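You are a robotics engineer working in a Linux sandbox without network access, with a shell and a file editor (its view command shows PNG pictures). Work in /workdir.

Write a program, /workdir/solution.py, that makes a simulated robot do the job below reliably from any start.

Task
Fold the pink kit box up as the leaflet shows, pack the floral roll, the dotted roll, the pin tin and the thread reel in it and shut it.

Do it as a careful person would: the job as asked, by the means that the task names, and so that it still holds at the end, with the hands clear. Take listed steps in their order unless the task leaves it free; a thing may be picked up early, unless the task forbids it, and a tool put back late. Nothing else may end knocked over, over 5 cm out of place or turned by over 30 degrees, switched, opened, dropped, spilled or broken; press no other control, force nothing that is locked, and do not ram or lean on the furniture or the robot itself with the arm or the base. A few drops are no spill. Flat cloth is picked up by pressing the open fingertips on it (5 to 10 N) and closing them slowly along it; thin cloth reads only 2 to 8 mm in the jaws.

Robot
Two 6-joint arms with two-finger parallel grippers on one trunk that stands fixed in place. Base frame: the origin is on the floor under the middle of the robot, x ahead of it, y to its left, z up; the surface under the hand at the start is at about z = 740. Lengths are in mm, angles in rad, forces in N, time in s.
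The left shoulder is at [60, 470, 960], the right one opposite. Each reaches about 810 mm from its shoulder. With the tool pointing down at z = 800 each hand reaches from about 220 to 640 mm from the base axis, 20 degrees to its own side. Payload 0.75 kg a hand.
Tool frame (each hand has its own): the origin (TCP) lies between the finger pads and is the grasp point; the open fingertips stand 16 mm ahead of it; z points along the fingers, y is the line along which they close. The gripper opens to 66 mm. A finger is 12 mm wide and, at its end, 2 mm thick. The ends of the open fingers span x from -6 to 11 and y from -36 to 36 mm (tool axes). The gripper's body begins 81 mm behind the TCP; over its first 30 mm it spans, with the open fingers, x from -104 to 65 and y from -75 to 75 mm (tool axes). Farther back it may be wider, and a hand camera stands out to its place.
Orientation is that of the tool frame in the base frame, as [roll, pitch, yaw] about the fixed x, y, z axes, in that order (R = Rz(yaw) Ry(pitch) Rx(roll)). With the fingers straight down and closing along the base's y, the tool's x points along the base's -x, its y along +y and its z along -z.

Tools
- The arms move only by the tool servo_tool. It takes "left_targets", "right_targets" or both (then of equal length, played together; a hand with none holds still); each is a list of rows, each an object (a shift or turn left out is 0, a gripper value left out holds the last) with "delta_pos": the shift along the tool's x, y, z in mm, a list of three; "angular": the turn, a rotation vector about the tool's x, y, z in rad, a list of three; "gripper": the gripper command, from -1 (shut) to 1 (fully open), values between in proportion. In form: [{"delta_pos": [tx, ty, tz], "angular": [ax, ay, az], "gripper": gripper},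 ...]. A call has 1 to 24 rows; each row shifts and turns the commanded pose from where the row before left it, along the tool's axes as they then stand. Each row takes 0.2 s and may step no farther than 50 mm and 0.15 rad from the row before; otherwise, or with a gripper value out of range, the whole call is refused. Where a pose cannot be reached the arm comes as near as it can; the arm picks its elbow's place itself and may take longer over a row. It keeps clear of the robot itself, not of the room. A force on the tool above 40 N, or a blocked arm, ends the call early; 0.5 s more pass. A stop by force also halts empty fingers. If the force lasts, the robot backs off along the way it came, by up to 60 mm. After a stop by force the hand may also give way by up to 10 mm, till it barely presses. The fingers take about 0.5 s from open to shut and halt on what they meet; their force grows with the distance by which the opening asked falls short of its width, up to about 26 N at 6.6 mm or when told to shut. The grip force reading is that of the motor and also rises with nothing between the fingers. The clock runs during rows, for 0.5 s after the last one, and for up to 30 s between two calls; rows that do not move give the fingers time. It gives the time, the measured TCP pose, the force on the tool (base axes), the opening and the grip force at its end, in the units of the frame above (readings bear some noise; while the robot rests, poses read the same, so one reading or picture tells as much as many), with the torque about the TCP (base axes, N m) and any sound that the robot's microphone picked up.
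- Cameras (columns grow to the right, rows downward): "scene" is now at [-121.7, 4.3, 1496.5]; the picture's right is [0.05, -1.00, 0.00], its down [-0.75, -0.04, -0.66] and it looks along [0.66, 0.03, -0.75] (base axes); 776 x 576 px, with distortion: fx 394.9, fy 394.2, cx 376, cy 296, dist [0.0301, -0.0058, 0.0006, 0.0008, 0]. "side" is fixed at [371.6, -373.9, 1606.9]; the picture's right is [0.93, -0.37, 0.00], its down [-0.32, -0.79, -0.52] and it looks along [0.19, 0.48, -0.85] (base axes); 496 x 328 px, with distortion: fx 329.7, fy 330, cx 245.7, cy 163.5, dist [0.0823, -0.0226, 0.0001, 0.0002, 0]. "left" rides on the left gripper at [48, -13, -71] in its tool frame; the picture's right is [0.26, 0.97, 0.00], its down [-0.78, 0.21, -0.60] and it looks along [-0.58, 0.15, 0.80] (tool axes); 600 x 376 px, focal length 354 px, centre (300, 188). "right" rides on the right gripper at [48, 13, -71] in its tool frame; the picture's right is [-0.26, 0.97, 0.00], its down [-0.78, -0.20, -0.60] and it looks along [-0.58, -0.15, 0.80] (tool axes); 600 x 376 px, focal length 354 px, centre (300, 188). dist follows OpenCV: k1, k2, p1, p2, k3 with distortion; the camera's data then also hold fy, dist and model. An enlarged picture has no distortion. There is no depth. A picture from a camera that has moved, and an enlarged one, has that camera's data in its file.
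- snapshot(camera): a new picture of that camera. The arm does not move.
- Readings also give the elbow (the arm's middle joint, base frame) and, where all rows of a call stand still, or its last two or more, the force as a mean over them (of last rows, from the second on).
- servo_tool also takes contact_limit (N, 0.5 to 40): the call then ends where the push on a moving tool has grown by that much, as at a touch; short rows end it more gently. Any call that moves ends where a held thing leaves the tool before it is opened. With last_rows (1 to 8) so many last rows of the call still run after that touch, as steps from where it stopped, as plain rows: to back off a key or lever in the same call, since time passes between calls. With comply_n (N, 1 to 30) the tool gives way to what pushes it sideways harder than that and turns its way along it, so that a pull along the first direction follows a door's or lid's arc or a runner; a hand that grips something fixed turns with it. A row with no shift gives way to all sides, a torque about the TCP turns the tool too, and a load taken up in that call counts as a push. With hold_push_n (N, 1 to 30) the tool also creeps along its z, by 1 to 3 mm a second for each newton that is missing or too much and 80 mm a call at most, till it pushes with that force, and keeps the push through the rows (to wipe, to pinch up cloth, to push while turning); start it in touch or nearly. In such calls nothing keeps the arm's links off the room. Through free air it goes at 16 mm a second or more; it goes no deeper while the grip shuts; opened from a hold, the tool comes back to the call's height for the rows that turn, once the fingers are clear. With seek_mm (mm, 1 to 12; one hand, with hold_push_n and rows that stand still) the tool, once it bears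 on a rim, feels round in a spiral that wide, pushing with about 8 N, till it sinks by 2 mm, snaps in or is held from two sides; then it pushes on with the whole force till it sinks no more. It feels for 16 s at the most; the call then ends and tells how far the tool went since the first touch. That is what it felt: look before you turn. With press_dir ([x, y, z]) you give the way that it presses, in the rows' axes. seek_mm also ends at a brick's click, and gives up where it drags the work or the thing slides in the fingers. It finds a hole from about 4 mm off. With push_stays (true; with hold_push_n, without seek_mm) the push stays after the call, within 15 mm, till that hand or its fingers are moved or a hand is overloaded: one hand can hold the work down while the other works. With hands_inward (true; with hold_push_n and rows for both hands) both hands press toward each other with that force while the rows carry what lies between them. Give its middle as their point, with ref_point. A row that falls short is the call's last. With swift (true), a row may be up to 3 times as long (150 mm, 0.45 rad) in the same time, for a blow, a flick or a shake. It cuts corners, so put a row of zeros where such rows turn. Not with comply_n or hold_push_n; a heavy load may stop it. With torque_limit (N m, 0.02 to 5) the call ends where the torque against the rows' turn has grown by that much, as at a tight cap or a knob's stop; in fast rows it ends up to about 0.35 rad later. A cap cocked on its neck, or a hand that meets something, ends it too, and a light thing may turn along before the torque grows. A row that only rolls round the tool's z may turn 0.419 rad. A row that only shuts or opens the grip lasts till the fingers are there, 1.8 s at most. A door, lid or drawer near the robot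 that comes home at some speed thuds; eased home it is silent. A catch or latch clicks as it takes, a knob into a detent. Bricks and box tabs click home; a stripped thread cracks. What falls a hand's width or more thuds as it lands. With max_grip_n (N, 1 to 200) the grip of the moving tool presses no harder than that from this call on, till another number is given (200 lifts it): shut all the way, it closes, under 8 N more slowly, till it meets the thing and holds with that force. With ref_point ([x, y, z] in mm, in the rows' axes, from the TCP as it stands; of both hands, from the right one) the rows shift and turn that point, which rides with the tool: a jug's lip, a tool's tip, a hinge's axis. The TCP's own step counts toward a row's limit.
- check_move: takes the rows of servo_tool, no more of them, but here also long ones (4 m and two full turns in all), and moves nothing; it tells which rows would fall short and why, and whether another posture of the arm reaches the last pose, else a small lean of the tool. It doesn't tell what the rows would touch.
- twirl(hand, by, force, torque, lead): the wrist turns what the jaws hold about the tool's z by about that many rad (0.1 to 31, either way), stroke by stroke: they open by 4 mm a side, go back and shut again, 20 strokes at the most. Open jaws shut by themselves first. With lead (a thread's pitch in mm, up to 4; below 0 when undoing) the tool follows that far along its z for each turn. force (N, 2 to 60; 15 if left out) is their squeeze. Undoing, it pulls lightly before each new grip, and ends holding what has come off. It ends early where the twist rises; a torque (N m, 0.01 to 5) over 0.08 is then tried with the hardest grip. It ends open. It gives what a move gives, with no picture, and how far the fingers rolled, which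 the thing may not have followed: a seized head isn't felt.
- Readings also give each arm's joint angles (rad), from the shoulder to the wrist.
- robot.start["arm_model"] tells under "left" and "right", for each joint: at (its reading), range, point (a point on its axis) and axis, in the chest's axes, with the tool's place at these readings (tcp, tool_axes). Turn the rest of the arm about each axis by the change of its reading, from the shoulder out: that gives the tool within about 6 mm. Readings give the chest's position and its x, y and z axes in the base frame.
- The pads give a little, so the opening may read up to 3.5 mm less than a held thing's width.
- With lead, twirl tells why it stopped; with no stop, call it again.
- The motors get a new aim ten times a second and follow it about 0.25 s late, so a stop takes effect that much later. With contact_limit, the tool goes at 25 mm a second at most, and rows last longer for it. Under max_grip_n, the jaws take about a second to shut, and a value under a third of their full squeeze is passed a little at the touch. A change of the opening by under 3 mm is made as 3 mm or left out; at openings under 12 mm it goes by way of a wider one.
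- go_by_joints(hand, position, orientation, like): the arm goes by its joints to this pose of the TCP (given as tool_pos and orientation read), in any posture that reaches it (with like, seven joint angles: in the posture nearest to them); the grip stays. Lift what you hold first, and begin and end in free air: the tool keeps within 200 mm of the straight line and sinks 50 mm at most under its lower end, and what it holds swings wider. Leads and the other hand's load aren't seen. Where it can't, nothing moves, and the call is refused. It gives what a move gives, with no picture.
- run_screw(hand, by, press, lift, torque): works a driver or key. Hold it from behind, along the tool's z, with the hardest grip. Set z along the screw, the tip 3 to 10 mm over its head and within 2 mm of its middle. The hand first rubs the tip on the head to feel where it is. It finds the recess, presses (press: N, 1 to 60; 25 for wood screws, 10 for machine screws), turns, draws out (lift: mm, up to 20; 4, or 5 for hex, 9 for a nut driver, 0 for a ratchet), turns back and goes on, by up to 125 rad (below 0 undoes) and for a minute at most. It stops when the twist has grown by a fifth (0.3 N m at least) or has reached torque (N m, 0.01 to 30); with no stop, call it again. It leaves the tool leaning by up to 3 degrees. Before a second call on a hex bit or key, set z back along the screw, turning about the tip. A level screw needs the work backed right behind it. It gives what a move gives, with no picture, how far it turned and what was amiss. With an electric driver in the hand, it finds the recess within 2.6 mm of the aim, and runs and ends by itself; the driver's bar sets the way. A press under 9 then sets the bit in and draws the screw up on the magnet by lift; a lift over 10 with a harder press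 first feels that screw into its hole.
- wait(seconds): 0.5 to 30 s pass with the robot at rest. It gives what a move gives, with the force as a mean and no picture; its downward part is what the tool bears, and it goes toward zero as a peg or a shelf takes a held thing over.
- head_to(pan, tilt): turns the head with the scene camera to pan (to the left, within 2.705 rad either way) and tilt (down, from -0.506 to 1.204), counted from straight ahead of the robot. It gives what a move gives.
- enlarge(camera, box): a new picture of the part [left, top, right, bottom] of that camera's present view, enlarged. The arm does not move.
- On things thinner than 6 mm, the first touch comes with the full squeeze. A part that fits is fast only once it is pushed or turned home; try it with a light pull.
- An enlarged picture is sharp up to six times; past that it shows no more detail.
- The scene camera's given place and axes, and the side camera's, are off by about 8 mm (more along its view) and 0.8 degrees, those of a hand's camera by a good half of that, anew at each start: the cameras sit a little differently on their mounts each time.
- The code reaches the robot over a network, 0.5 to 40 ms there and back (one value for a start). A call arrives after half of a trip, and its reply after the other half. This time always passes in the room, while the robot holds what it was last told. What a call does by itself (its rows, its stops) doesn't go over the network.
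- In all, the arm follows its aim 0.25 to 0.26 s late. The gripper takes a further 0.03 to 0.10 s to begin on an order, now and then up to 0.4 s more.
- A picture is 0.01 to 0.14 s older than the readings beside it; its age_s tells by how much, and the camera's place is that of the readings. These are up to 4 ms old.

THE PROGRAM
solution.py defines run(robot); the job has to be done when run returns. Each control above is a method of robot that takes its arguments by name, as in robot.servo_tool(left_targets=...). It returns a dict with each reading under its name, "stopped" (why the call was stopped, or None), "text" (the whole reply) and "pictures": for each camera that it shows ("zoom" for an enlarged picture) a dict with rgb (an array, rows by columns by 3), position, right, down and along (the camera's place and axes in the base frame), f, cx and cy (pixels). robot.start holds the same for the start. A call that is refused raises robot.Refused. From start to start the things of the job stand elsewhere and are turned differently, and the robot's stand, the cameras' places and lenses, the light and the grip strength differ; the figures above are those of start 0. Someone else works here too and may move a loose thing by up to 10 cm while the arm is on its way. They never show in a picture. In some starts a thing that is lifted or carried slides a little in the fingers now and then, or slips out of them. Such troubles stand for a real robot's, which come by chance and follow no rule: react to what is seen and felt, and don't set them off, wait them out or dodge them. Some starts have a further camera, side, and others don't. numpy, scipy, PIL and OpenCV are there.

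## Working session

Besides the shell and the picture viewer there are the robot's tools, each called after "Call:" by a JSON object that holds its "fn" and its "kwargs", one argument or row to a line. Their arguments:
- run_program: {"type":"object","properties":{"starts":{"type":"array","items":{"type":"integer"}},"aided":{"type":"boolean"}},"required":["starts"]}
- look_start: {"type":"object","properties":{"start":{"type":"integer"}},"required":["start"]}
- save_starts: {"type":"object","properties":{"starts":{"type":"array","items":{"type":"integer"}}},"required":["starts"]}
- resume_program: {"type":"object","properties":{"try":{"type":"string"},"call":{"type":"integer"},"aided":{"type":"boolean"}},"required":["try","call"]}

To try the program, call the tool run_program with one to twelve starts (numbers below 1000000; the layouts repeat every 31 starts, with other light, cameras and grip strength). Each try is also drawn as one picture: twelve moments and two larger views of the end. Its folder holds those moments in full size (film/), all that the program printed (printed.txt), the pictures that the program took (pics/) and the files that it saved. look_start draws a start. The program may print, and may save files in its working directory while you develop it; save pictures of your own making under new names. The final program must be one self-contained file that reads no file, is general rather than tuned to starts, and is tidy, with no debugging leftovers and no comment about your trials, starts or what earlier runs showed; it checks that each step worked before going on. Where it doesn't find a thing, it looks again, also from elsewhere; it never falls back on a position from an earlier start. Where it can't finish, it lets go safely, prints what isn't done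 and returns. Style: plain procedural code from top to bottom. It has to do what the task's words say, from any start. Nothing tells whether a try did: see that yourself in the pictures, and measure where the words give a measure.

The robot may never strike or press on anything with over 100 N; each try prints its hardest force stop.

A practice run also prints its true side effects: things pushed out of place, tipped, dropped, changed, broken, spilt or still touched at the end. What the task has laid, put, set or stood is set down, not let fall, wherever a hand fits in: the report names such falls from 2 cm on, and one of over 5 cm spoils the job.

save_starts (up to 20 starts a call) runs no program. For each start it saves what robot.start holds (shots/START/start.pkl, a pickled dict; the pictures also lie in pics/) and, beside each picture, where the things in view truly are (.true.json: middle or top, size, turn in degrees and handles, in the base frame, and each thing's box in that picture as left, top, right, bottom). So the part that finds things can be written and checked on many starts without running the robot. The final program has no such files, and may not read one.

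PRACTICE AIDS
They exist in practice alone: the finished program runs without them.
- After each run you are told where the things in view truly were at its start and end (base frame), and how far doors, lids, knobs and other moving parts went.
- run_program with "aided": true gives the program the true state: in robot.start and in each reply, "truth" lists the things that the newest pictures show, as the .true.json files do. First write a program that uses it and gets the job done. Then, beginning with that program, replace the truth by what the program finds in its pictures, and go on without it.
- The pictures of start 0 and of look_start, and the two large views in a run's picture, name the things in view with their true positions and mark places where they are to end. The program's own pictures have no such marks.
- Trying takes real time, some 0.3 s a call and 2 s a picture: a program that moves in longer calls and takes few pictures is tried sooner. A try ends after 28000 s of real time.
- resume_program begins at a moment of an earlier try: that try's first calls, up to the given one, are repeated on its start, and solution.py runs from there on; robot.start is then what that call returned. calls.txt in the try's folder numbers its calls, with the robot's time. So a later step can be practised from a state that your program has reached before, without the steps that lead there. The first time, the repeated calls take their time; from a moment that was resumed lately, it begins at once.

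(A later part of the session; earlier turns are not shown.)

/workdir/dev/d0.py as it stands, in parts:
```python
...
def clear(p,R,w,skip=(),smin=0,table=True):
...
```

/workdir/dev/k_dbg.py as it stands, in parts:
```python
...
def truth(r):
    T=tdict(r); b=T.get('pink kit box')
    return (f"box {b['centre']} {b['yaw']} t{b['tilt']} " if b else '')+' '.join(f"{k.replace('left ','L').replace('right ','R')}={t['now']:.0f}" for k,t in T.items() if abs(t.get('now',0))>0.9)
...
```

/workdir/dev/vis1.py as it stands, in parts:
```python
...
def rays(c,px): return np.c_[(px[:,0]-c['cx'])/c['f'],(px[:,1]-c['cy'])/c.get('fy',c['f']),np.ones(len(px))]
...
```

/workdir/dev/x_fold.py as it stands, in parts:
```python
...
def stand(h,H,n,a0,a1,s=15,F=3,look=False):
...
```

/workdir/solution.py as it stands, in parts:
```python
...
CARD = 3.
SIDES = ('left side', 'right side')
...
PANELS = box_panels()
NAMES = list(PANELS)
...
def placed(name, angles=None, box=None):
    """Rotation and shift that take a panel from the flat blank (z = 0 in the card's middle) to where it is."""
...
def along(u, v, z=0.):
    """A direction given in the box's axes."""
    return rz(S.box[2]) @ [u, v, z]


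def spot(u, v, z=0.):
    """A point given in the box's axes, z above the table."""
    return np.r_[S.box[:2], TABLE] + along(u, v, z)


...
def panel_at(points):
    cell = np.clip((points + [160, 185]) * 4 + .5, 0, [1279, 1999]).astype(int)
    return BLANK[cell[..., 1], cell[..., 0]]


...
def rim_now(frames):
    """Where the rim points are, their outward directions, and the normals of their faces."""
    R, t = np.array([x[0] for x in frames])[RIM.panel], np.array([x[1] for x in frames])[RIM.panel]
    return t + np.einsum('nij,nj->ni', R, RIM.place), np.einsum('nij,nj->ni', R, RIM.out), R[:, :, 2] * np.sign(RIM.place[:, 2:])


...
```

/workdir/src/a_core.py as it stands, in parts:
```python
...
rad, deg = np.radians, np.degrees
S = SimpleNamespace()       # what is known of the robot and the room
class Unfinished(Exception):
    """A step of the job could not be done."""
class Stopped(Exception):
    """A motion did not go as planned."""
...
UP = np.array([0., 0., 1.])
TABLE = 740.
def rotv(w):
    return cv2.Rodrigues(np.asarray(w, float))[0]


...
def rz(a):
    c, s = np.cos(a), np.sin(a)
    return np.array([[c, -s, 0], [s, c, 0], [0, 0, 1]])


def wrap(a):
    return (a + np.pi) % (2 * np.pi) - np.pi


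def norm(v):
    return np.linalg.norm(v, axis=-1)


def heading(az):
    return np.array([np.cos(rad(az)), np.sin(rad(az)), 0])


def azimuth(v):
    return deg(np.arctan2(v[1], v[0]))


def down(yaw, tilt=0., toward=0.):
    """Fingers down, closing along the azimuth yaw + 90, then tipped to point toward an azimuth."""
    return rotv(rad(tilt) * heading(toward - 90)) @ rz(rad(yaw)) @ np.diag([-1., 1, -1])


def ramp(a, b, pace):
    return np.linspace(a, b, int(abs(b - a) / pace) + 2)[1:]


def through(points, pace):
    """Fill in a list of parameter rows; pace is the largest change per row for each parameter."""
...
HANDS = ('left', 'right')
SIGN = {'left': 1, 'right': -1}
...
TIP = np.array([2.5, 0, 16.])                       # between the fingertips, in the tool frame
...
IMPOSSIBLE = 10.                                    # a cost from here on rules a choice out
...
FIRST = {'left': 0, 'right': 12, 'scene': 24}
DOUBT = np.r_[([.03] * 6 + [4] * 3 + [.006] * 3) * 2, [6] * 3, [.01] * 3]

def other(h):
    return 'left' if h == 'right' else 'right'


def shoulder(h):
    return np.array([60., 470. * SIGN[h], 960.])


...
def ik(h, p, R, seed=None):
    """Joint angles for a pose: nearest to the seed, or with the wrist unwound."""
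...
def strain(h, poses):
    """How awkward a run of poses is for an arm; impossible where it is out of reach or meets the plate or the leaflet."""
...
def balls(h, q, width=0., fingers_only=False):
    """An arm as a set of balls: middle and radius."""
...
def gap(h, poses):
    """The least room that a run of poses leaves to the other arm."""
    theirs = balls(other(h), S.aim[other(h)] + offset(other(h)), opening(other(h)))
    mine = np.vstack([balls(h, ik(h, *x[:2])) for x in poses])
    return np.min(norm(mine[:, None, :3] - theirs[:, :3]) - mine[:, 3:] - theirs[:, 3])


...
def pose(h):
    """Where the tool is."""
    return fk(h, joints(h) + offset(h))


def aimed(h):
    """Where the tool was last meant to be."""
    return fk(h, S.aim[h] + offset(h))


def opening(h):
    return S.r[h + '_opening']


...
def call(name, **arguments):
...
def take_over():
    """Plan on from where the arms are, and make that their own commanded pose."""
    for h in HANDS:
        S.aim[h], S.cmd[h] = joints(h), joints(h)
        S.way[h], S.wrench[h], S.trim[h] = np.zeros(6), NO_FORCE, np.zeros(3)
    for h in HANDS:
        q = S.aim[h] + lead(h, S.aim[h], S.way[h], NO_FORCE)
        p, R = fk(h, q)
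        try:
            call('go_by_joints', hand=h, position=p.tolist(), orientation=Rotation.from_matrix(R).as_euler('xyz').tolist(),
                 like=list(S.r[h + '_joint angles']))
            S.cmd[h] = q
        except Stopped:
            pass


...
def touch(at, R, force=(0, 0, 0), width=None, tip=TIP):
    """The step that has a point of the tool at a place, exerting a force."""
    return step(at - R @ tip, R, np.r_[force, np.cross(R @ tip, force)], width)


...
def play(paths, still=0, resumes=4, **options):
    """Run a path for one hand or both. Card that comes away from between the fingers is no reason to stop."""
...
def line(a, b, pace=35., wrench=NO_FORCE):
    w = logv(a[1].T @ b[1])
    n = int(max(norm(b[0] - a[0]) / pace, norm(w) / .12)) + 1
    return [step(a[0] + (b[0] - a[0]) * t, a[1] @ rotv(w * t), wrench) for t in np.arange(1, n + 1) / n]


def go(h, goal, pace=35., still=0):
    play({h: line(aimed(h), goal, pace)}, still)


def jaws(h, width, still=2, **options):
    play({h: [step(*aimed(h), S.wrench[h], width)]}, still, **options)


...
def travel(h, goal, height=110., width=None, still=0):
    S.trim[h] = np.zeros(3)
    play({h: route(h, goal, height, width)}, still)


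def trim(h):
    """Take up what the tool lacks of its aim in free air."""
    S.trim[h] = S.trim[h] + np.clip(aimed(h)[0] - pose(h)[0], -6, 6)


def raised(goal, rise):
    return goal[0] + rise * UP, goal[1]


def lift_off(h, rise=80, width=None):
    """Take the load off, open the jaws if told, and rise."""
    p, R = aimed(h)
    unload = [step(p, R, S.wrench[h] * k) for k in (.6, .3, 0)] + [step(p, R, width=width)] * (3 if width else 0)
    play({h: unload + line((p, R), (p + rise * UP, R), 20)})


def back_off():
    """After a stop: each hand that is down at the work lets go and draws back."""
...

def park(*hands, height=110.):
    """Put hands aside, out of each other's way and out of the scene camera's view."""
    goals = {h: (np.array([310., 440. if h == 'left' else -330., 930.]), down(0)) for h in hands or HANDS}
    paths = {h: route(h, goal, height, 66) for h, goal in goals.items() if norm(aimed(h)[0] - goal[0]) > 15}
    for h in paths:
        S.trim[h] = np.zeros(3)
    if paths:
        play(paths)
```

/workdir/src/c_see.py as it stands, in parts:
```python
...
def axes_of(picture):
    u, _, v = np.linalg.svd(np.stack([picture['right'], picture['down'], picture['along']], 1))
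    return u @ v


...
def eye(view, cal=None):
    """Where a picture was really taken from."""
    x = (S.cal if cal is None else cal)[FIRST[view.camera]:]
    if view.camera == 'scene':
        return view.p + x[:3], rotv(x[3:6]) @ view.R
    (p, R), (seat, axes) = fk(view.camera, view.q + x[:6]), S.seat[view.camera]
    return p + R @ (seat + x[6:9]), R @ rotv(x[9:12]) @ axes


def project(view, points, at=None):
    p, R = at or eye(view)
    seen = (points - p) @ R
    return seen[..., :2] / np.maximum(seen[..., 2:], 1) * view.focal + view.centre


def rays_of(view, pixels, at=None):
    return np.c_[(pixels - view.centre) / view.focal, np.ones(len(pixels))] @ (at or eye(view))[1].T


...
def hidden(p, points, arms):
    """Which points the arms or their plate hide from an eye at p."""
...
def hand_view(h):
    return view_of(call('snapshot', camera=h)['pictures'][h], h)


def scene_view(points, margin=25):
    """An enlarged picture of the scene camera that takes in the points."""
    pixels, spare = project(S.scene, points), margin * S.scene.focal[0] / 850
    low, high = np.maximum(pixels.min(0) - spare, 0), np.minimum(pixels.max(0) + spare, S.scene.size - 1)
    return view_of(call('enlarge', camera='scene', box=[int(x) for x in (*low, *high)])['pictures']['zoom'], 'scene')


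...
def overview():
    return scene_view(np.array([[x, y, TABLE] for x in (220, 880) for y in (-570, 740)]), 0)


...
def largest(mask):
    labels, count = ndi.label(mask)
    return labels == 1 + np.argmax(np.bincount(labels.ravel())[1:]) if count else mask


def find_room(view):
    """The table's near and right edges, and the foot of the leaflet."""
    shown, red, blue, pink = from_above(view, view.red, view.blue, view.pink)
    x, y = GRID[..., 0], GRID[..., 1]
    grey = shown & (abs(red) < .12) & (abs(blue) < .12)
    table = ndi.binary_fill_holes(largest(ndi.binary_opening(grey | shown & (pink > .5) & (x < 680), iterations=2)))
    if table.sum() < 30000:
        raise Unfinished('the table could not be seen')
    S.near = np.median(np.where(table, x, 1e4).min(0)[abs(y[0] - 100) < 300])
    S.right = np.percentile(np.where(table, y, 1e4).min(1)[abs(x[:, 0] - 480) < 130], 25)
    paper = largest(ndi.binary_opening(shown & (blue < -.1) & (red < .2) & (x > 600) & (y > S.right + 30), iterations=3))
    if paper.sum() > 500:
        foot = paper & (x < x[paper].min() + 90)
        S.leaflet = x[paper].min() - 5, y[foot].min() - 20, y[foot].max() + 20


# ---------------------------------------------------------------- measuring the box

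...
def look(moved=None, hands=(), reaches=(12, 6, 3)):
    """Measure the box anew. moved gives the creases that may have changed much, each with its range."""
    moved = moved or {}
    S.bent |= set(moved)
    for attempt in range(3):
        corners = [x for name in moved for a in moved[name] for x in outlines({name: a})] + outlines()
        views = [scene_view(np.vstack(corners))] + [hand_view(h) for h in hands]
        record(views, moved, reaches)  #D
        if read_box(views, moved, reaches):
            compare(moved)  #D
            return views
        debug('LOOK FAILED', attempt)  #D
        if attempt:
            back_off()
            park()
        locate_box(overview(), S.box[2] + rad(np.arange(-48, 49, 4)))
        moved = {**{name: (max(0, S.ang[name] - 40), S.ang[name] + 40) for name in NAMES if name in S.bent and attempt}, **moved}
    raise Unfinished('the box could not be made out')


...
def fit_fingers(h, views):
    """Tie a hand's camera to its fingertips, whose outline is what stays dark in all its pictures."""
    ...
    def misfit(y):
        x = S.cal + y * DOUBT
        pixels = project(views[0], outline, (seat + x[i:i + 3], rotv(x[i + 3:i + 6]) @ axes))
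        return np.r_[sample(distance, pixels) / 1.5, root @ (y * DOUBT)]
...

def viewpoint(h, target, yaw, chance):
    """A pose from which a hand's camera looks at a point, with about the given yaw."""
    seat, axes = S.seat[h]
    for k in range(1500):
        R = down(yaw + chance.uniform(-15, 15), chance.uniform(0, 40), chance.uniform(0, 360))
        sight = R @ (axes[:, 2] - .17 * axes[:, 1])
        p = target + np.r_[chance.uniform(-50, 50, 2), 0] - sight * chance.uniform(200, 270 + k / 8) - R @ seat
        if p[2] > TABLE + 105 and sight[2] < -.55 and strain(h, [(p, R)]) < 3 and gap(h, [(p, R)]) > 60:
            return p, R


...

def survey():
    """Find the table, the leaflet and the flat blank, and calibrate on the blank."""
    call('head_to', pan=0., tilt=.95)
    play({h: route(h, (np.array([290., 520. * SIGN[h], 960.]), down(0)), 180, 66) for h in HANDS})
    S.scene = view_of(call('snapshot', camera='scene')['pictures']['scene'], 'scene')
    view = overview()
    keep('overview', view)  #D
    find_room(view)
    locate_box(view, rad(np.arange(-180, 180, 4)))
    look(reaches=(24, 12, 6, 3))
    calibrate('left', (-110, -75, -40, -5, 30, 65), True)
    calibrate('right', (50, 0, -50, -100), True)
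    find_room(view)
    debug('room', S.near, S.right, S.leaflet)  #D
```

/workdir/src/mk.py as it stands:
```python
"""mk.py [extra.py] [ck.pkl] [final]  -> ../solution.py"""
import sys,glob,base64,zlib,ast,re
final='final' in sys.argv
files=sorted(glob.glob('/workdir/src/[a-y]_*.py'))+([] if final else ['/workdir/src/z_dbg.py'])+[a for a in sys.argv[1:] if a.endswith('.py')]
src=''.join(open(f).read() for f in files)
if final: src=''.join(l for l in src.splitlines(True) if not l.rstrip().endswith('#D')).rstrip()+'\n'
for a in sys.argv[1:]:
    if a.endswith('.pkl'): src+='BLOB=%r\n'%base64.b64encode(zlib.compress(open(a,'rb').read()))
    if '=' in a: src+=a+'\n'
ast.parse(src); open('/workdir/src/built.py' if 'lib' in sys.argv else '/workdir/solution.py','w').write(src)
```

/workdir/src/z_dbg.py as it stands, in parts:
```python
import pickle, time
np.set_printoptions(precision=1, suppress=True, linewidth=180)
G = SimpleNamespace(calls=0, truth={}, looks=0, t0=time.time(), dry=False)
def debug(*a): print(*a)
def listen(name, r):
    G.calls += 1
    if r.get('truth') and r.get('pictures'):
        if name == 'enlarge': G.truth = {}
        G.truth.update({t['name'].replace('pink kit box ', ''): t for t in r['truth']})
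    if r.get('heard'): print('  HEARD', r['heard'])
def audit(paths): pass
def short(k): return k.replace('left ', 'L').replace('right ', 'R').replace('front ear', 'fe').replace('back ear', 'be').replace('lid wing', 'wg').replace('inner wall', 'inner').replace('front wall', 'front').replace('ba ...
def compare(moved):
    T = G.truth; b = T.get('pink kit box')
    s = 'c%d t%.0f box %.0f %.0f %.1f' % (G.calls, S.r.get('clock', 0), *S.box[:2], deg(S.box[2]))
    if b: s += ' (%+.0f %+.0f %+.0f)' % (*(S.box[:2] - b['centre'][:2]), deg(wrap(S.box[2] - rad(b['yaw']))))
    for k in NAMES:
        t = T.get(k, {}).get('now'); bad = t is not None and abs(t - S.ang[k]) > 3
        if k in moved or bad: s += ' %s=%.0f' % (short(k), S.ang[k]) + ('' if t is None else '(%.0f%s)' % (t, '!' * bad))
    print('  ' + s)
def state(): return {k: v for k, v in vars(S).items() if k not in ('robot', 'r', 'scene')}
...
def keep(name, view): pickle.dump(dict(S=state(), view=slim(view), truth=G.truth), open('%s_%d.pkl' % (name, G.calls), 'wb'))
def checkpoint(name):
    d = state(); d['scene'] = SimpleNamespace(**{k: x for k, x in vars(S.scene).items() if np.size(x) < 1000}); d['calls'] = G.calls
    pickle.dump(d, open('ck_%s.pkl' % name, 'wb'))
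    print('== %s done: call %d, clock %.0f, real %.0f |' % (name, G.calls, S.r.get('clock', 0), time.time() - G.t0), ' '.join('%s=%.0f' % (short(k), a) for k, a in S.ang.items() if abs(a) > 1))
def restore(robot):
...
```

```bash
cd /workdir/src; python3 - <<'E'
s=open('c_see.py').read()
a=s.index("    paper = largest("); b=s.index("# ---------------------------------------------------------------- measuring the box")
s=s[:a]+'''    warm = ndi.binary_opening(shown & (red - blue > .15) & (x < 895) & (abs(y - S.right - 590) < 550), iterations=2)
    paper = ndi.binary_propagation(warm & (x > 885), mask=warm)
    if paper.sum() > 300:
        foot = paper & (x < x[paper].min() + 80)
        S.leaflet = x[paper].min() - 5, y[foot].min() - 15, y[foot].max() + 15


'''+s[b:]
s=s.replace("return view.p + x[:3], rotv(x[3:6]) @ view.R","return view.p + view.R @ x[:3], view.R @ rotv(x[3:6])")
s=s.replace("return p + R @ (seat + x[6:9]), R @ rotv(x[9:12]) @ axes","return p + R @ (seat + axes @ x[6:9]), R @ axes @ rotv(x[9:12])")
s=s.replace("(seat + x[i:i + 3], rotv(x[i + 3:i + 6]) @ axes)","(seat + axes @ x[i:i + 3], axes @ rotv(x[i + 3:i + 6]))")
a=s.index("def viewpoint("); b=s.index("def survey")
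s=s[:a]+'''def viewpoints(h, target, count):
    """Poses from which a hand's camera has a good look at a point: turned as differently as can be, in the order of their roll."""
    (seat, axes), chance, found = S.seat[h], np.random.default_rng(count), []
    for _ in range(2500):
        R, distance = down(chance.uniform(-180, 180), chance.uniform(0, 45), chance.uniform(0, 360)), chance.uniform(190, 480)
        sight = R @ (axes[:, 2] - .17 * axes[:, 1])
        p = target + np.r_[chance.uniform(-40, 40, 2), 0] - sight * distance - R @ seat
        if p[2] > TABLE + 105 and sight[2] < -.45 and strain(h, [(p, R)]) < 2.3:
            found.append((distance - 250 * sight[2] ** 2, p, R, ik(h, p, R)[3:]))
    found, chosen = [x for x in sorted(found, key=lambda x: x[0])[:70] if gap(h, [x[1:3]]) > 60], []
    while found and len(chosen) < count:
        chosen.append(max(found, key=lambda x: min([norm((x[3] - y[3]) * [1.5, 1.5, 1]) for y in chosen] or [0])))
    return [x[1:3] for x in sorted(chosen, key=lambda x: x[3][2])]


def calibrate(h, count, first=False):
    """Look at the box from several sides, to learn how an arm and the cameras really stand."""
    views, target = [], spot(0, 50)
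    if first:
        target = min((spot(0, v) for v in (-60, 50, 170)), key=lambda at: abs(norm(at - shoulder(h)) - 480))
    for goal in viewpoints(h, target, count):
        if attempt(travel, h, goal, 110, 66, 2):
            views += look(hands=[h], reaches=(64, 32, 16, 8, 3) if first and len(views) < 3 else (20, 8, 3))[1:]
    if first and len(views) > 2:
        fit_fingers(h, views)
    park(h)


'''+s[b:]
s=s.replace("    calibrate('left', (-110, -75, -40, -5, 30, 65), True)\n    calibrate('right', (50, 0, -50, -100), True)\n","    calibrate('left', 6, True)\n    calibrate('right', 4, True)\n")
s=s.replace("for attempt in range(3):","for failures in range(3):").replace("debug('LOOK FAILED', attempt)","debug('LOOK FAILED', failures)").replace("        if attempt:\n","        if failures:\n").replace("name in S.bent and attempt}","name in S.bent and failures}")
open('c_see.py','w').write(s)
s=open('a_core.py').read()
s=s.replace("DOUBT = np.r_[([.03] * 6 + [4] * 3 + [.006] * 3) * 2, [6] * 3, [.01] * 3]","DOUBT = np.r_[([.03] * 6 + [3.5, 3.5, 8] + [.006] * 3) * 2, 6, 6, 12, [.01] * 3]")
s=s.replace('''def park(*hands''','''def attempt(action, *arguments):
    """Make a move, and back off if it is stopped. Tells whether it ran through."""
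    try:
        action(*arguments)
        return True
    except Stopped as why:
        debug('FAILED', action.__name__, why)  #D
        back_off()
        return False


def park(*hands''').replace("except Stopped as why:\n        debug('FAILED', action.__name__, why)  #D","except Stopped:\n        debug('FAILED', action.__name__, sys.exc_info()[1])  #D")
open('a_core.py','w').write(s)
s=open('z_dbg.py').read()
s=s.replace("import pickle, time","import pickle, time, sys").replace("def debug(*a): print(*a)","def debug(*a):\n    with open('log.txt', 'a') as f: print(*a, file=f)").replace("print('  HEARD'","debug('  HEARD'").replace("print('  ' + s)","debug('  ' + s)").replace("print('== %s done","debug('== %s done")
open('z_dbg.py','w').write(s)
E
cat > d_things.py <<'E'
# ---------------------------------------------------------------- the things

# Width, length, height, and the place in the box. A thing's place is its x, y and the azimuth of its length.
THINGS = {'floral roll': (36, 100, 28, (57, 4)), 'dotted roll': (36, 100, 28, (-57, 4)),
          'pin tin': (40, 58, 20, (0, -15)), 'thread reel': (32, 32, 34, (0, 42))}
LEANS = range(0, 46, 5)


def solid(name, place, levels=(.15, .85), scale=1.):
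    """Points round a thing, at some shares of its height."""
    width, length, height, _ = THINGS[name]
    ring = np.array([heading(az)[:2] for az in range(0, 360, 15)])
    ring = np.sign(ring) * abs(ring) ** (1 if width == length else .35) * [length / 2, width / 2] * scale
    ring = ring @ rz(rad(place[2]))[:2, :2].T + place[:2]
    return np.vstack([np.c_[ring, np.full(len(ring), TABLE + height * level)] for level in levels])


def thing_colours(name, view):
    """The pixels with the colour that only this thing has, and those that may belong to it besides."""
    red, blue = view.red, view.blue
    if name == 'thread reel':
        return red > .85, (red > .24) & (abs(blue + .46) < .14)
    own = {'floral roll': (blue - red > .3) & (blue > .15), 'dotted roll': (blue < -.64) & (red < .42),
           'pin tin': (red < -.22) & (blue < .05)}[name]
    return own & (view.light > 30), own & (view.light > 30)


def find_in(view, name):
    """A thing's place from a picture, or None."""
    width, length, height, _ = THINGS[name]
    p, level, found = eye(view)[0], TABLE + height / 2, []
    flatten = lambda rays: p[:2] + rays[:, :2] * (level - p[2]) / np.minimum(rays[:, 2:], -1e-3)
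    for mask in thing_colours(name, view):
        points = flatten(rays_of(view, np.argwhere(ndi.binary_opening(mask))[:, ::-1]))
        found.append(points[(points[:, 0] > S.near - 60) & (points[:, 0] < 720) & (abs(points[:, 1] - S.right - 590) < 590)])
    own = found[0][::len(found[0]) // 400 + 1]
    if len(own) < 25:
        return None
    middle = own[np.argmax((norm(own[:, None] - own) < length / 2).sum(1))]
    for _ in range(4):
        middle = own[norm(own - middle) < length / 2 + 20].mean(0)
    points = np.vstack(found)
    points = points[norm(points - middle) < length / 2 + (30 if width == length else 16)]
    ways = np.array([heading(az)[:2] for az in range(0, 360, 15)]).T
    extent = np.percentile(points @ ways, 99.8, axis=0)
    misfit = lambda place: (flatten(solid(name, place) - p) @ ways).max(0) - extent - 1
    best = min((least_squares(misfit, np.r_[middle, az], loss='soft_l1', f_scale=2) for az in (0, 45, 90, 135)), key=lambda x: x.cost)
    debug('   found', name, best.x, 'misfit %.1f' % abs(best.fun).mean(), true_thing(name, best.x))  #D
    return best.x if abs(best.fun).mean() < 4 + length / 25 else None


def find_things(names):
    """Find things with the scene camera; look for those that it misses with the hands' cameras."""
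    view = overview()
    keep('things', view)  #D
    places = {name: find_in(view, name) for name in names}
    missing = lambda: [name for name in names if places[name] is None]
    if missing():
        park()
        view = overview()
        places.update({name: find_in(view, name) for name in missing()})
    lookouts = [('right', S.things[name][:2]) for name in missing() if name in S.things]
    for h, (x, y) in lookouts + [('left', S.box[:2]), ('right', (300, -150)), ('right', (480, -200)), ('left', (300, 200))]:
        for goal in viewpoints(h, np.array([x, y, TABLE]), 2) if missing() else []:
            if missing() and attempt(travel, h, goal, 110, 66, 2):
                view = hand_view(h)
                places.update({name: find_in(view, name) for name in missing()})
        park(h) if missing() or aimed(h)[0][2] > TABLE + 100 and view.camera == h else None
    if missing():
        raise Unfinished('the %s could not be found' % missing()[0])
    S.things.update(places)


def grasp(place, az, lean, rise=0.):
    """The jaws across a thing that lies along the azimuth az; the fingers lean to point that way."""
    return touch(np.r_[place[:2], TABLE + 11 + rise], down(az, lean, az))


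def drawn_back(goal, distance=55):
    return goal[0] - distance * goal[1][:, 2], goal[1]


def obstacles(name):
    """Points on the tops of the other things and on the standing parts of the box."""
    rim = rim_now([placed(x) for x in NAMES])[0]
    tops = [solid(x, S.things[x], [.95], scale) for x in S.things if x != name for scale in (1, .65, .3)]
    return np.vstack(tops + [rim[rim[:, 2] > TABLE + 8]])


def intrusion(goal, width, points):
    """How deep points reach into the hand, or into 3 mm round it."""
    x, y, z = ((points - goal[0]) @ goal[1] - TIP).T
    y, back = abs(y), -z
    finger = np.min([5 + .34 * back - abs(x), y - width / 2 + 3, width / 2 + 2.5 + .42 * back - y, back], 0)
    rail, camera = np.min([back - 88, 18 - abs(x), 76 - y], 0), np.min([back - 87 + np.minimum(x, 0) * .3, 62 - x, x + 105, 24 - y], 0)
    return max(0, np.max([finger, rail, camera]) + 3)


def picks(h, name, place, points, leans=LEANS):
    """The best way to take a thing for each lean: cost and azimuth."""
    width, length = THINGS[name][:2]
    ways = {}
    for lean in leans:
        for az in (range(0, 360, 30) if width == length else (place[2], place[2] + 180)):
            goal = grasp(place, az, lean)
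            cost = strain(h, [goal, drawn_back(goal), raised(goal, 60)]) + lean / 25
            if cost < IMPOSSIBLE:
                cost += min(6, intrusion(goal, width + 20, points) / 2) + 4 * (intrusion(goal, 150, points) > 8)
                ways[lean] = min(ways.get(lean, (np.inf, 0)), (min(cost, IMPOSSIBLE - 1), az))
    return ways


def in_the_way(name, place):
    """Whether a thing lies where the box and the hands need the table."""
    u, v, _ = (solid(name, place, [0]) - [S.station[0], S.station[1], 0]).T
    return bool(np.any((v > -188) | (abs(u) < 50) & (v > -250)))


def plan_aside(name):
    """The best move of a thing to a free place out of the way, or failing that, to one that the right hand can reach."""
    place, points, plans = S.things[name], obstacles(name), []
    others = np.vstack([solid(x, S.things[x], [0], scale) for x in S.things if x != name for scale in (1, .5)])
    spots = []
    for goal in np.mgrid[270:600:20, -420:60:20, 0:91:90].reshape(3, -1).T.astype(float):
        ring = solid(name, goal, [0])
        if ring[:, 0].min() < S.near + 12 or ring[:, 1].min() < S.right + 15 or ring[:, 0].max() > S.leaflet[0] - 40:
            continue
        room = norm(ring[::2, None] - others).min()
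        on_box = panel_at(((solid(name, goal, [0], 1.3) - spot(0, 0)) @ rz(S.box[2]))[:, :2]).any()
        if room > 14 and not on_box:
            cost = max(0, 35 - room) / 8 + norm(goal[:2] - place[:2]) / 200 + (goal[2] == 0) + max(0, goal[0] - 500) / 100
            spots.append((cost + 8 * in_the_way(name, goal), goal))
    spots.sort(key=lambda x: x[0])
    for h in ('right', 'left'):
        for lean, (cost, az) in sorted(picks(h, name, place, points).items(), key=lambda x: x[1])[:3]:
            for extra, goal in spots if h == 'left' else [x for x in spots if not in_the_way(name, x[1])]:
                goal = goal * [1, 1, -SIGN[h]]
                put = grasp(goal, goal[2], lean)
                awkward = strain(h, [put, raised(put, 60)])
                if awkward < IMPOSSIBLE and strain('right', [grasp(goal, abs(goal[2]), 30)]) < IMPOSSIBLE:
                    plans.append((cost + extra + awkward + intrusion(put, 50, points) + 2 * (h == 'left'), h, az, lean, goal, 0))
                    break
        if plans:
            break
    return min(plans, key=lambda x: x[0], default=None)


def plan_into_box(name):
    """The best move of a thing straight to its place in the box."""
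    goal, points, plans = np.r_[spot(*THINGS[name][3])[:2], deg(S.box[2]) + 90], obstacles(name), []
    for lean, (cost, az) in picks('right', name, S.things[name], points, range(10, 41, 5)).items():
        put = grasp(goal, goal[2], lean, CARD)
        awkward = strain('right', [put, raised(put, 70)])
        if awkward < IMPOSSIBLE:
            plans.append((cost + awkward + intrusion(put, THINGS[name][0] + 8, points) / 2, 'right', az, lean, goal, CARD))
    return min(plans, key=lambda x: x[0], default=None)


def take(h, name, az, lean):
    """Check from close by that a thing is still where it was seen, and grip it."""
    place, width = S.things[name], THINGS[name][0]
    goal, body = grasp(place, az, lean), solid(name, place)
    lookouts = [(goal[0] + shift, goal[1]) for shift in ([0, 0, 100], [45, 0, 100], [0, -60, 100], [0, 60, 100], [0, -110, 130], [0, 110, 130])]
    covered = lambda x: hidden(eye(S.scene)[0], body, balls(h, ik(h, *x), 60)).mean() + (strain(h, [x]) >= IMPOSSIBLE)
    travel(h, min(lookouts, key=covered), width=min(64, width + 22))
    now = find_in(scene_view(body, 70), name)
    if now is None:
        now = find_in(hand_view(h), name)
    turn = 0 if now is None or name == 'thread reel' else (now[2] - place[2] + 90) % 180 - 90
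    if now is None or norm(now[:2] - place[:2]) > 15 or abs(turn) > 15:
        raise Stopped('the %s has moved' % name)
    goal = grasp(now, az + turn, lean)
    play({h: line(aimed(h), drawn_back(goal)) + line(drawn_back(goal), goal, 16)}, 1)
    if pose(h)[0][2] - goal[0][2] > 9:
        raise Stopped('something is under the fingers')
    trim(h)
    jaws(h, 0, 6, max_grip_n=13)
    debug('   grip %.1f' % opening(h))  #D
    if abs(opening(h) - width + 1) > 6:
        raise Stopped('the %s is not between the fingers' % name)


def shift(name, plan):
    """Take a thing, carry it low, and set it down."""
    _, h, az, lean, goal, floor = plan
    debug('shift', name, h, 'cost %.1f az %.0f lean %d to' % (plan[0], az, lean), goal)  #D
    park(other(h))
    take(h, name, az, lean)
    width, put = opening(h), grasp(goal, goal[2], lean, floor)
    walled = floor or any(panel_at(((np.linspace(aimed(h)[0], put[0], 12) - spot(0, 0)) @ rz(S.box[2]))[:, :2]))
    S.carrying = True
    for _ in range(3):
        try:
            travel(h, raised(put, 12), put[0][2] - TABLE + (64 if walled else 48), still=1)
            trim(h)
            go(h, put, 5, 1)
            break
        except Stopped:
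            if opening(h) < width - 8:
                raise
    S.carrying = False
    S.things[name] = goal
    debug('   let go at %.1f' % opening(h), pose(h)[0] - aimed(h)[0])  #D
    jaws(h, width + 9, 3, max_grip_n=200)
    go(h, raised(put, 75), 15)


def clear_station():
    """Move the things out of the way of the box and the hands."""
    for _ in range(16):
        find_things(list(THINGS))
        names = [name for name in THINGS if in_the_way(name, S.things[name])]
        if not names:
            return park()
        plans = [(plan, name) for name in names for plan in [plan_aside(name)] if plan]
        if not plans:
            break
        plan, name = min(plans, key=lambda x: x[0][0])
        attempt(shift, name, plan)
        park(plan[1])
    raise Unfinished('the things could not be moved out of the way')


def packed(name, tolerance):
    """Whether a thing lies inside the box, about at its place."""
    place = S.things[name]
    u, v, _ = ((solid(name, place, [0]) - spot(0, 0)) @ rz(S.box[2])).T
    return abs(u).max() < 104 and v.min() > -72 and v.max() < 78 and norm(place[:2] - spot(*THINGS[name][3])[:2]) < tolerance


def pack():
    """Put the things in the box, one by one, and see that each has arrived."""
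    look()
    for name in THINGS:
        for tries in range(8):
            find_things([name])
            if packed(name, 15 if tries < 4 else 200):
                break
            plan = plan_into_box(name) or plan_aside(name)
            if plan:
                attempt(shift, name, plan)
                park(plan[1])
                look()
        else:
            raise Unfinished('the %s could not be put in the box' % name)


E
cat > e_fold.py <<'E'
# ---------------------------------------------------------------- folding with one hand

PRESS = 21.         # N with which the inner fingertip holds the card down
TILT = 44.          # how far the hand tips in one stroke, at most


def inner_tip(side, w, t):
    return TIP - [0, side * (w / 2 + (2.5 if t > 0 else 0)), 0]


def stance(side, foot, az, t, w, press=0., pull=0., width=None):
    """The hand stands on its inner fingertip at foot. The other finger is w further out toward az, raised by the tilt t."""
    at = foot - heading(az) * (2.5 if t > 0 else 0)
    return touch(at, down(az - 90 * side, t, az), -press * UP - pull * heading(az), width, inner_tip(side, w, t))


def footing(h, side, az, t):
    """Where the inner fingertip stands."""
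    p, R = pose(h)
    return p + R @ inner_tip(side, opening(h), t) + heading(az) * (2.5 if t > 0 else 0)


def reach_of(name):
    """From a panel's crease to its outer edge; the wall top counts with the inner wall."""
    _, pivot, out, outline = PANELS[name]
    return 50.8 if name == 'wall top' else np.max((np.array(outline) - pivot) @ out)


def choose_foot(h, name, inside, stances, shunned=()):
    """Where along a crease to stand, so far inside it, and on which finger, for a list of tilts and openings."""
    _, (u, v), (du, dv), _ = PANELS[name]
    az, spread, options = azimuth(along(du, dv)), 25 if 'side' in name or 'flap' in name else 11, []
    for k in range(-2, 3):
        foot = spot(u - du * inside + dv * k * spread, v - dv * inside - du * k * spread, CARD)
        for side in (1, -1):
            poses = [stance(side, foot, az, t, w) for t, w in stances]
            cost = strain(h, poses + [raised(poses[-1], 60)]) + abs(k) / 5 + list(shunned).count(k) / 2
            options.append((cost + IMPOSSIBLE * (foot[0] < S.near + 5 and S.near > 255), k, side, foot, az))
    return min(options, key=lambda x: x[0])


def stand_on(h, side, foot, az, t, w):
    """Bring the inner fingertip down on the card; gives where it stands."""
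    travel(h, stance(side, foot + 62 * UP, az, t, w), 95, w)
    go(h, stance(side, foot + 5 * UP, az, t, w), 16, 1)
    trim(h)
    play({h: [stance(side, foot + 2 * UP, az, t, w), stance(side, foot, az, t, w, 6), stance(side, foot, az, t, w, 11)]}, 1)
    S.trim[h][2] = 0
    height = footing(h, side, az, t)[2]
    if height > foot[2] + 8:
        raise Stopped('the fingertip stands too high')
    return np.r_[foot[:2], height]


def step_off(h, side, foot, az, t):
    """Open the jaws, take the load off and rise to where the hand's camera looks down along the crease."""
    S.trim[h] = np.zeros(3)
    path = [stance(side, foot, az, t, w, PRESS, 0, w) for w in ramp(opening(h), 65.5, 6)]
    path += [stance(side, foot, az, t, 65.5, press) for press in (8, 0)]
    path += [stance(side, foot + z * UP - heading(az) * x, az, t, 65.5) for x, z in ((0, 4), (3, 11), (8, 27), (10, 48))]
    lookouts = [stance(side, foot + 105 * UP - heading(az) * 10, az, tilt, 65.5) for tilt in (8, 20, t)]
    lookout = min(lookouts, key=lambda x: strain(h, [x]) >= IMPOSSIBLE)
    play({h: path + line(path[-1], lookout, 25)}, 1, max_grip_n=200)


def edge_from_foot(length, d, a, t):
    """A panel's outer edge at the angle a, from the inner fingertip d inside its crease: along the jaws, and up the fingers."""
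    a, t = rad(a), rad(t)
    x, z = length * np.cos(a) + 1.5 * np.sin(a) + d, length * np.sin(a) - 1.5 * np.cos(a) - 1.5
    return x * np.cos(t) + z * np.sin(t), z * np.cos(t) - x * np.sin(t)


def stroke(h, name, goal, hold, shunned):
    """Fold a panel further up, to the angle goal at most.

    One fingertip holds the card down inside the crease. The other finger bites on the panel's edge and lifts it as
    the hand tips. A panel that is steep enough is then pushed on by the jaws till it lies against that finger."""
    length, a = reach_of(name), max(0, S.ang[name])
    steep = a > 36 and goal > 112
    top = min(TILT, goal - 93) if steep else TILT
    d = min(58.5 - length * np.cos(rad(a)), 14 if a < 20 else 22)
    w = edge_from_foot(length, d, a, -3)[0]
    wide = min(65.5, w + 6)
    level = -deg(np.arcsin((3.3 if a < 6 else 2) / (wide + 2.5)))
    def lift(d):
        angles, depth = np.arange(0, 135, .5), edge_from_foot(length, d, a, level)[1]
        way = [(t, angles[np.argmin(abs(edge_from_foot(length, d, angles, t)[1] - depth) + 99 * (angles > t + 75))])
               for t in ramp(level + 2, top, 3.5)]
        return [(t, edge_from_foot(length, d, x, t)[0]) for k, (t, x) in enumerate(way) if k < 6 or x <= goal]
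    cost, k, side, foot, az = choose_foot(h, name, d, [(level, wide)] + lift(d)[::-4][::-1], shunned)
    debug('stroke', name, 'from %.0f goal %.0f cost %.1f at %d' % (a, goal, cost, k))  #D
    shunned.append(k)
    if cost >= IMPOSSIBLE:
        raise Stopped('the %s is out of reach' % name)
    foot = stand_on(h, side, foot, az, level, wide)
    at = lambda t, w, width=None, pull=5 if a < 12 else 3: stance(side, foot, az, t, w, PRESS, pull, width)
    play({h: [at(level, wide, pull=0), at(level, wide), at(level, w, w - 5)]}, 4, max_grip_n=7)
    show(h, 'bite %.1f' % w, side, foot, az)  #D
    d += np.clip(opening(h) - w, -4, 3)
    way = lift(d)
    if a < 12:
        w = opening(h)
        play({h: [at(level + 1, w), at(level + 2, w, w - 8)]}, 2, max_grip_n=14)
        play({h: [at(t, w) for t, w in way[:5]]})
        show(h, 'lift', side, foot, az)  #D
        if S.r[h + '_gripper_force'] > 3:
            play({h: [at(t, w, w - 10) for t, w in way[5:]]}, 1, max_grip_n=11)
    else:
        if steep:
            way += [(top, w) for w in ramp(way[-1][1], edge_from_foot(length, d, top + 84, top)[0], 3)]
        play({h: [at(t, w, max(12, w - 7)) for t, w in way]}, 1, max_grip_n=10)
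    show(h, 'top %.1f' % way[-1][1], side, foot, az)  #D
    if hold and (steep or S.r[h + '_gripper_force'] > 3):
        call('wait', seconds=hold)
    peek(name)  #D
    t = deg(np.arcsin(aimed(h)[1][:, 2] @ heading(az)))
    step_off(h, side, np.r_[footing(h, side, az, t)[:2], foot[2]], az, t)


def fold_over(h, name, goal, hold, shunned):
    """Fold a steep panel right over. The inner fingertip stands beyond its reach; the outer one leads it down."""
    length, a = reach_of(name), S.ang[name]
    d = min(length + 5, 61 - length * np.cos(rad(a)))
    def jaw_line(x):
        over = rad(max(x, 120))
        tip = d + 22 * np.cos(over) + 1.5 * np.sin(rad(x)), 22 * np.sin(over) - 1.5 * np.cos(rad(x)) - 2.5
        t = azimuth(tip) * min(1, (x - a) / (120 - a))
        return t, max(edge_from_foot(length, d, x, t)[0] * (x < t + 90), np.hypot(*tip) * (x >= 120))
    way = [jaw_line(x) for x in ramp(a, goal, 6)]
    cost, k, side, foot, az = choose_foot(h, name, d, [(0, 65)] + way[::3], shunned)
    debug('fold over', name, 'from %.0f goal %.0f cost %.1f at %d' % (a, goal, cost, k))  #D
    shunned.append(k)
    if cost >= IMPOSSIBLE:
        raise Stopped('the %s is out of reach' % name)
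    foot = stand_on(h, side, foot, az, 0, 65.5)
    at = lambda t, w, width=None: stance(side, foot, az, t, w, PRESS, 0, width)
    play({h: [at(0, 65.5)] + [at(t, w, w - 2) for t, w in way]}, 2, max_grip_n=200)
    show(h, 'over', side, foot, az)  #D
    call('wait', seconds=hold)
    peek(name)  #D
    play({h: [at(t, w, w) for t, w in way[:np.argmax([t for t, _ in way]) - 1:-2]]})
    step_off(h, side, foot, az, 25)


def raise_panel(name, least, best):
    """Work a side, a wing or the flap up with the left hand till it stays at the angle least or more; best is the aim."""
    shunned = []
    for _ in range(12):
        a = S.ang[name]
        if a >= least:
            return
        goal = best / S.keep
        if 'wing' in name and a >= 47:
            goal = min(goal, 172)
            done = attempt(fold_over, 'left', name, goal, 10, shunned)
        else:
            goal = min(goal, TILT + 93)
            done = attempt(stroke, 'left', name, goal + 14 * ('flap' in name), 10 * (a > 36 and 'flap' not in name), shunned)
        look({name: (max(0, a - 12), min(130, a + 70))}, ['left'])
        if S.ang[name] > a + 10:
            shunned.clear()
        if done and a > 36 and S.ang[name] > max(a + 10, 62) and 'flap' not in name:
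            S.keep = np.clip(S.ang[name] / goal, .5, .85)
    if S.ang[name] < least - 8:
        raise Unfinished('the %s would not stay up' % name)


# ---------------------------------------------------------------- sliding the box

def side_grip(name, v, r, lean, flip, angle=None, box=None):
    """The jaws across a raised side, r from its crease; the fingers lean along the wall."""
    F, t = placed(name, {name: angle or S.ang[name]}, box)
    s = PANELS[name][2][0]
    z, y = F @ [-s * np.cos(rad(lean)), np.sin(rad(lean)), 0], flip * F[:, 2]
    return touch(t + F @ [s * (101.5 + r), v, 0], np.stack([np.cross(y, z), y, z], 1))


def grip_card(h, above, goal):
    """Come down round a standing panel and shut the jaws on it."""
    travel(h, above, width=36)
    go(h, goal, 14, 1)
    trim(h)
    jaws(h, 0, 4, max_grip_n=200)
    debug('   card %.1f' % opening(h), pose(h)[0] - aimed(h)[0])  #D
    if not .7 < opening(h) < 7:
        raise Stopped('no card between the fingers')


def slides():
    """Ways for the box to its station, as lists of places: straight, or with a turn where there is room, whole or half."""
    start, middle = S.box, lambda yaw: rz(yaw)[:2, :2] @ [0, 63]
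    for turn in {wrap(-start[2]), wrap(-start[2]) - 2 * np.pi * np.sign(wrap(-start[2])) * (abs(wrap(start[2])) > 2.4)}:
        goal = np.r_[S.station, start[2] + turn]
        yield 0, [start, goal]
        for at in np.mgrid[320:481:40, 120:401:40].reshape(2, -1).T:
            spin = [np.r_[at - middle(yaw), yaw] for yaw in np.linspace(start[2], goal[2], 7)]
            yield 0, [start] + spin + [goal]
            if abs(turn) > .7:
                yield 1500, [start] + spin[:4]


def slide_is_clear(boxes):
    """Whether the box stays on the table and off the things and the leaflet."""
    things = np.vstack([solid(name, place, [0], 1.25) for name, place in S.things.items()])
    flat, (front, right, left) = np.vstack([x[3] for x in PANELS.values()]), S.leaflet
    hits = []
    for box in boxes:
        x, y = (flat @ rz(box[2])[:2, :2].T + box[:2]).T
        touched = panel_at(((things - [*box[:2], 0]) @ rz(box[2]))[:, :2]).any()
        hits.append(touched or np.any((x > front - 12) & (y > right) & (y < left)) or x.mean() < S.near + 45 or box[0] < S.near + 30)
    return not any(hits[2:])


def slide_box():
    """Take a raised side by its faces and slide the box toward its station."""
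    ways = sorted(((extra + norm(np.diff(way, axis=0) * [1, 1, 60]).sum(), way) for extra, way in slides()), key=lambda x: x[0])
    grips = [(name, v, lean, flip) for name in SIDES if S.ang[name] > 55 for v in (0, 45, -45) for lean in (0, -20) for flip in (1, -1)]
    options = []
    for length, way in ways:
        boxes = through(way, [20, 20, .075])
        if len(options) < 12 and slide_is_clear(boxes):
            poses = lambda name, v, lean, flip: [side_grip(name, v, 24, lean, flip, box=box) for box in boxes[:-1:4] + boxes[-1:]]
            cost, grip = min((strain('left', poses(*grip)) + abs(grip[1]) / 90 - grip[2] / 30, grip) for grip in grips)
            options += [(cost + length / 200, grip, boxes)] * int(cost < IMPOSSIBLE)
    if not options:
        raise Unfinished('there is no way to slide the box to where both hands reach it')
    cost, (name, v, lean, flip), boxes = min(options, key=lambda x: x[0])
    debug('slide cost %.1f' % cost, name, v, lean, flip, len(boxes), boxes[len(boxes) // 2], boxes[-1])  #D
    grip_card('left', side_grip(name, v, 62, lean, flip), side_grip(name, v, 24, lean, flip))
    try:
        play({'left': [side_grip(name, v, 24, lean, flip, box=box) for box in boxes]}, 2)
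    finally:
        S.box = min(boxes, key=lambda box: norm(side_grip(name, v, 24, lean, flip, box=box)[0] - pose('left')[0]))
    S.box = boxes[-1]
    jaws('left', 45)
    play({'left': [side_grip(name, v, r, lean, flip) for r in (35, 55, 85, 120)]}, 1)


def bring_to_station(slack=18):
    """See that the box lies square to the robot where both hands reach it, with the table clear round it."""
    for _ in range(6):
        S.box[2] = wrap(S.box[2])
        if norm(S.box[:2] - S.station) < slack and abs(S.box[2]) < rad(slack / 3):
            return
        clear_station()
        attempt(slide_box)
        look({name: (S.ang[name] - 14, S.ang[name] + 14) for name in SIDES if S.ang[name] > 55}, ['left'])
    raise Unfinished('the box could not be brought to where both hands reach it')


def fold_sides():
    """Raise the side that is easier to reach, slide the box by it, and raise the other."""
    S.station = np.array([np.clip(S.near + 102, 380, 408), 60.])
    def effort(name):
        cost, _, _, foot, _ = choose_foot('left', name, 14, [(-3, 65), (20, 55), (TILT, 50)])
        return cost + abs(norm(foot[:2] - shoulder('left')[:2]) - 380) / 100
    first, second = sorted(SIDES, key=effort)
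    raise_panel(first, 68, 86)
    checkpoint('side1')  #D
    bring_to_station(9)
    checkpoint('station')  #D
    raise_panel(second, 68, 86)
    bring_to_station()


E
cat > f_two.py <<'E'
# ---------------------------------------------------------------- the ears

def clamp_side(h, name, v, leans, force=18., flips=(1, -1)):
    """Hold a raised side by its faces and press it on the table."""
    cost, lean, flip = min((strain(h, [side_grip(name, v, r, lean, flip) for r in (20, 62)]) + k / 2, lean, flip)
                           for k, lean in enumerate(leans) for flip in flips)
    debug('clamp', name, 'cost %.1f' % cost, lean, flip)  #D
    p, R = side_grip(name, v, 20, lean, flip)[:2]
    grip_card(h, side_grip(name, v, 62, lean, flip), (p, R))
    play({h: [touch(p + R @ TIP, R, -f * UP) for f in np.linspace(0, force, 4)]}, 1)
    return lambda angle: side_grip(name, v, 20, lean, flip, angle)[:2]


def ear_path(name, R, angles):
    """The shut fingers lead an ear round its crease."""
    _, (u, v), (_, out), _ = PANELS[name]
    finger = np.array([[x * (5 + .34 * s), y * (2.55 + .42 * s), -s] for x in (1, -1) for y in (1, -1) for s in (0, 20)]) @ R.T
    path = []
    for a in angles:
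        F, t = placed(name, {name: a})
        path.append(touch(t + F @ [np.sign(u) * 126.5, v + out * 33, -CARD / 2 - np.max(finger @ F[:, 2])], R, 2 * F[:, 2]))
    return path


def sweep_ear(h, name, goal):
    """Lead an ear round to the angle goal, let the crease set, and come away."""
    start, az = S.ang[name] - 28, azimuth(spot(*PANELS[name][1]) - shoulder(h))
    def cost(R):
        path = ear_path(name, R, np.linspace(start, goal, 6))
        return strain(h, path + [raised(path[3], 70)]) + 3 * (1 + R[2, 2]) + max(0, 60 - gap(h, path)) / 10
    R = min((down(az + yaw, lean, az + sway) for yaw in (0, 30, -30, 60, -60, 90, -90)
             for lean, sway in ((0, 0), (10, 0), (20, 0), (30, 0), (20, 30 * -SIGN[h]), (30, 30 * -SIGN[h]))), key=cost)
    debug('ear', name, 'goal %.0f cost %.1f lean %.0f' % (goal, cost(R), deg(np.arccos(-R[2, 2]))))  #D
    travel(h, ear_path(name, R, [start])[0], width=0, still=1)
    trim(h)
    play({h: ear_path(name, R, ramp(start, goal, 9))}, 1)
    call('wait', seconds=10)
    peek(name)  #D
    path = ear_path(name, R, ramp(goal, goal * S.keep - 14, 10))
    above = raised(path[-1], 60)
    play({h: path + line(path[-1], above, 20) + line(above, (above[0] + along(0, 50 * SIGN[h], 25), R))})


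def fold_ear(name, least, best):
    """One hand holds the side, the other turns its ear in."""
    h, side = 'left' if 'back' in name else 'right', PANELS[name][0]
    clamp_side(other(h), side, *((-55, (42, 48)) if h == 'left' else (15, (-25, -32))))
    for _ in range(3):
        if S.ang[name] < least:
            goal = min(best / S.keep, 166)
            sweep_ear(h, name, goal - 4)
            look({name: (max(0, S.ang[name] - 10), 125)})
            if S.ang[name] > 66:
                S.keep = np.clip(S.ang[name] / goal, .5, .85)
    lift_off(other(h), 70, 36)


def fold_ears():
    calibrate('right', 4)
    for name, best in (('left back ear', 89), ('right back ear', 91), ('right front ear', 89), ('left front ear', 89)):
        for _ in range(4):
            if S.ang[name] < 81 and not attempt(fold_ear, name, 81, best):
                park()
                look({name: (0, 125), PANELS[name][0]: (55, 110)})
                bring_to_station()
        if S.ang[name] < 74:
            raise Unfinished('the %s would not stay in' % name)
        if name.endswith('right back ear'):
            park('right')


# ---------------------------------------------------------------- the front

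FRONT = ('front wall', 'wall top', 'inner wall')


def straddle(v, z, lean, w, finger, force=(0, 0), width=None, sway=15):
    """The right hand with its jaws along v, w apart. One finger (+1 inner, -1 outer) has its tip at v, z."""
    yaw = deg(S.box[2])
    R = rotv(along(rad(lean), 0)) @ down(yaw, sway, yaw)
    return touch(spot(12, v, z), R, along(0, *force), width, TIP + [0, finger * w / 2, 0])


def hold_base():
    """The left hand presses the box's floor on the table."""
    az = deg(S.box[2]) - 100
    R, at = down(az + 45, 40, az), spot(0, 48, CARD + 3.2)
    travel('left', touch(at + 8 * UP, R), 120, 0, 1)
    trim('left')
    play({'left': [touch(at + 3 * UP, R)] + [touch(at, R, -f * UP) for f in np.linspace(0, 21, 5)]}, 1)


def scoop_front():
    """The right hand's outer finger goes under the front's lifted edge and scoops it up till the front wall stands."""
    hold_base()
    way = [(-184, 2.5, 38, 0), (-165, 2.5, 38, 1), (-157, 18, 38, 1), (-142, 36, 36, 1), (-118, 44, 32, 3), (-95, 44, 28, 5), (-81, 41, 25, 5)]
    travel('right', straddle(-184, 11, 38, 65, -1, sway=0), width=66, still=1)
    trim('right')
    play({'right': [straddle(v, z, lean, 65, -1, (f, 0), sway=0) for v, z, lean, f in through(way, [6, 5, 5])]}, 1)
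    call('wait', seconds=6)
    peek('front wall')  #D
    back = [(-80, 41, 25), (-120, 50, 30), (-175, 72, 35), (-195, 80, 35)]
    play({'right': [straddle(v, z, lean, 65, -1, sway=0) for v, z, lean in through(back, [9, 9, 5])]})
    lift_off('left', 100)


def roll_step(wall, roll, lean, radius, squeeze):
    """The inner fingertip on the inner wall, which is rolled over by an angle; the outer finger backs the front wall."""
    top = min(88, max(roll / 2, roll - 15))
    angles = dict(zip(FRONT, (wall, top, roll - top)))
    F, t = placed('inner wall', angles, np.zeros(3))
    tip, normal = (t + F @ [0, -128.4 - radius, -CARD / 2])[1:], F[1:, 2]
    F, t = placed('front wall', angles, np.zeros(3))
    corner, face = (t + F @ [0, -123, -CARD / 2])[1:], F[1:, 2]
    out, up = -heading(lean)[:2], heading(lean + 90)[:2]
    tip = tip + out * 2.5 * (normal @ out < 0)
    w = min(50, max((corner - tip) @ face / (out @ face), (corner - tip) @ (out - .11 * up))) if roll > 60 else 50
    force = normal * np.interp(roll, [15, 30], [50, 170]) / max(radius, 12)
    return straddle(tip[0], tip[1] - TABLE, lean, w, 1, (max(force[0], 0), force[1]), w - squeeze)


def roll_front():
    """The left hand holds a side upright. The right rolls the inner wall over and in, and pinches it home."""
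    h, (wall, top, inner) = 'right', (S.ang[name] for name in FRONT)
    grip = clamp_side('left', 'right side', 20, (-28,), 21, (1,))
    play({'left': [touch(p + R @ TIP, R, along(-3, 0, -21)) for p, R in map(grip, ramp(S.ang['right side'], 94, 4))]}, 1)
    roll = top + inner
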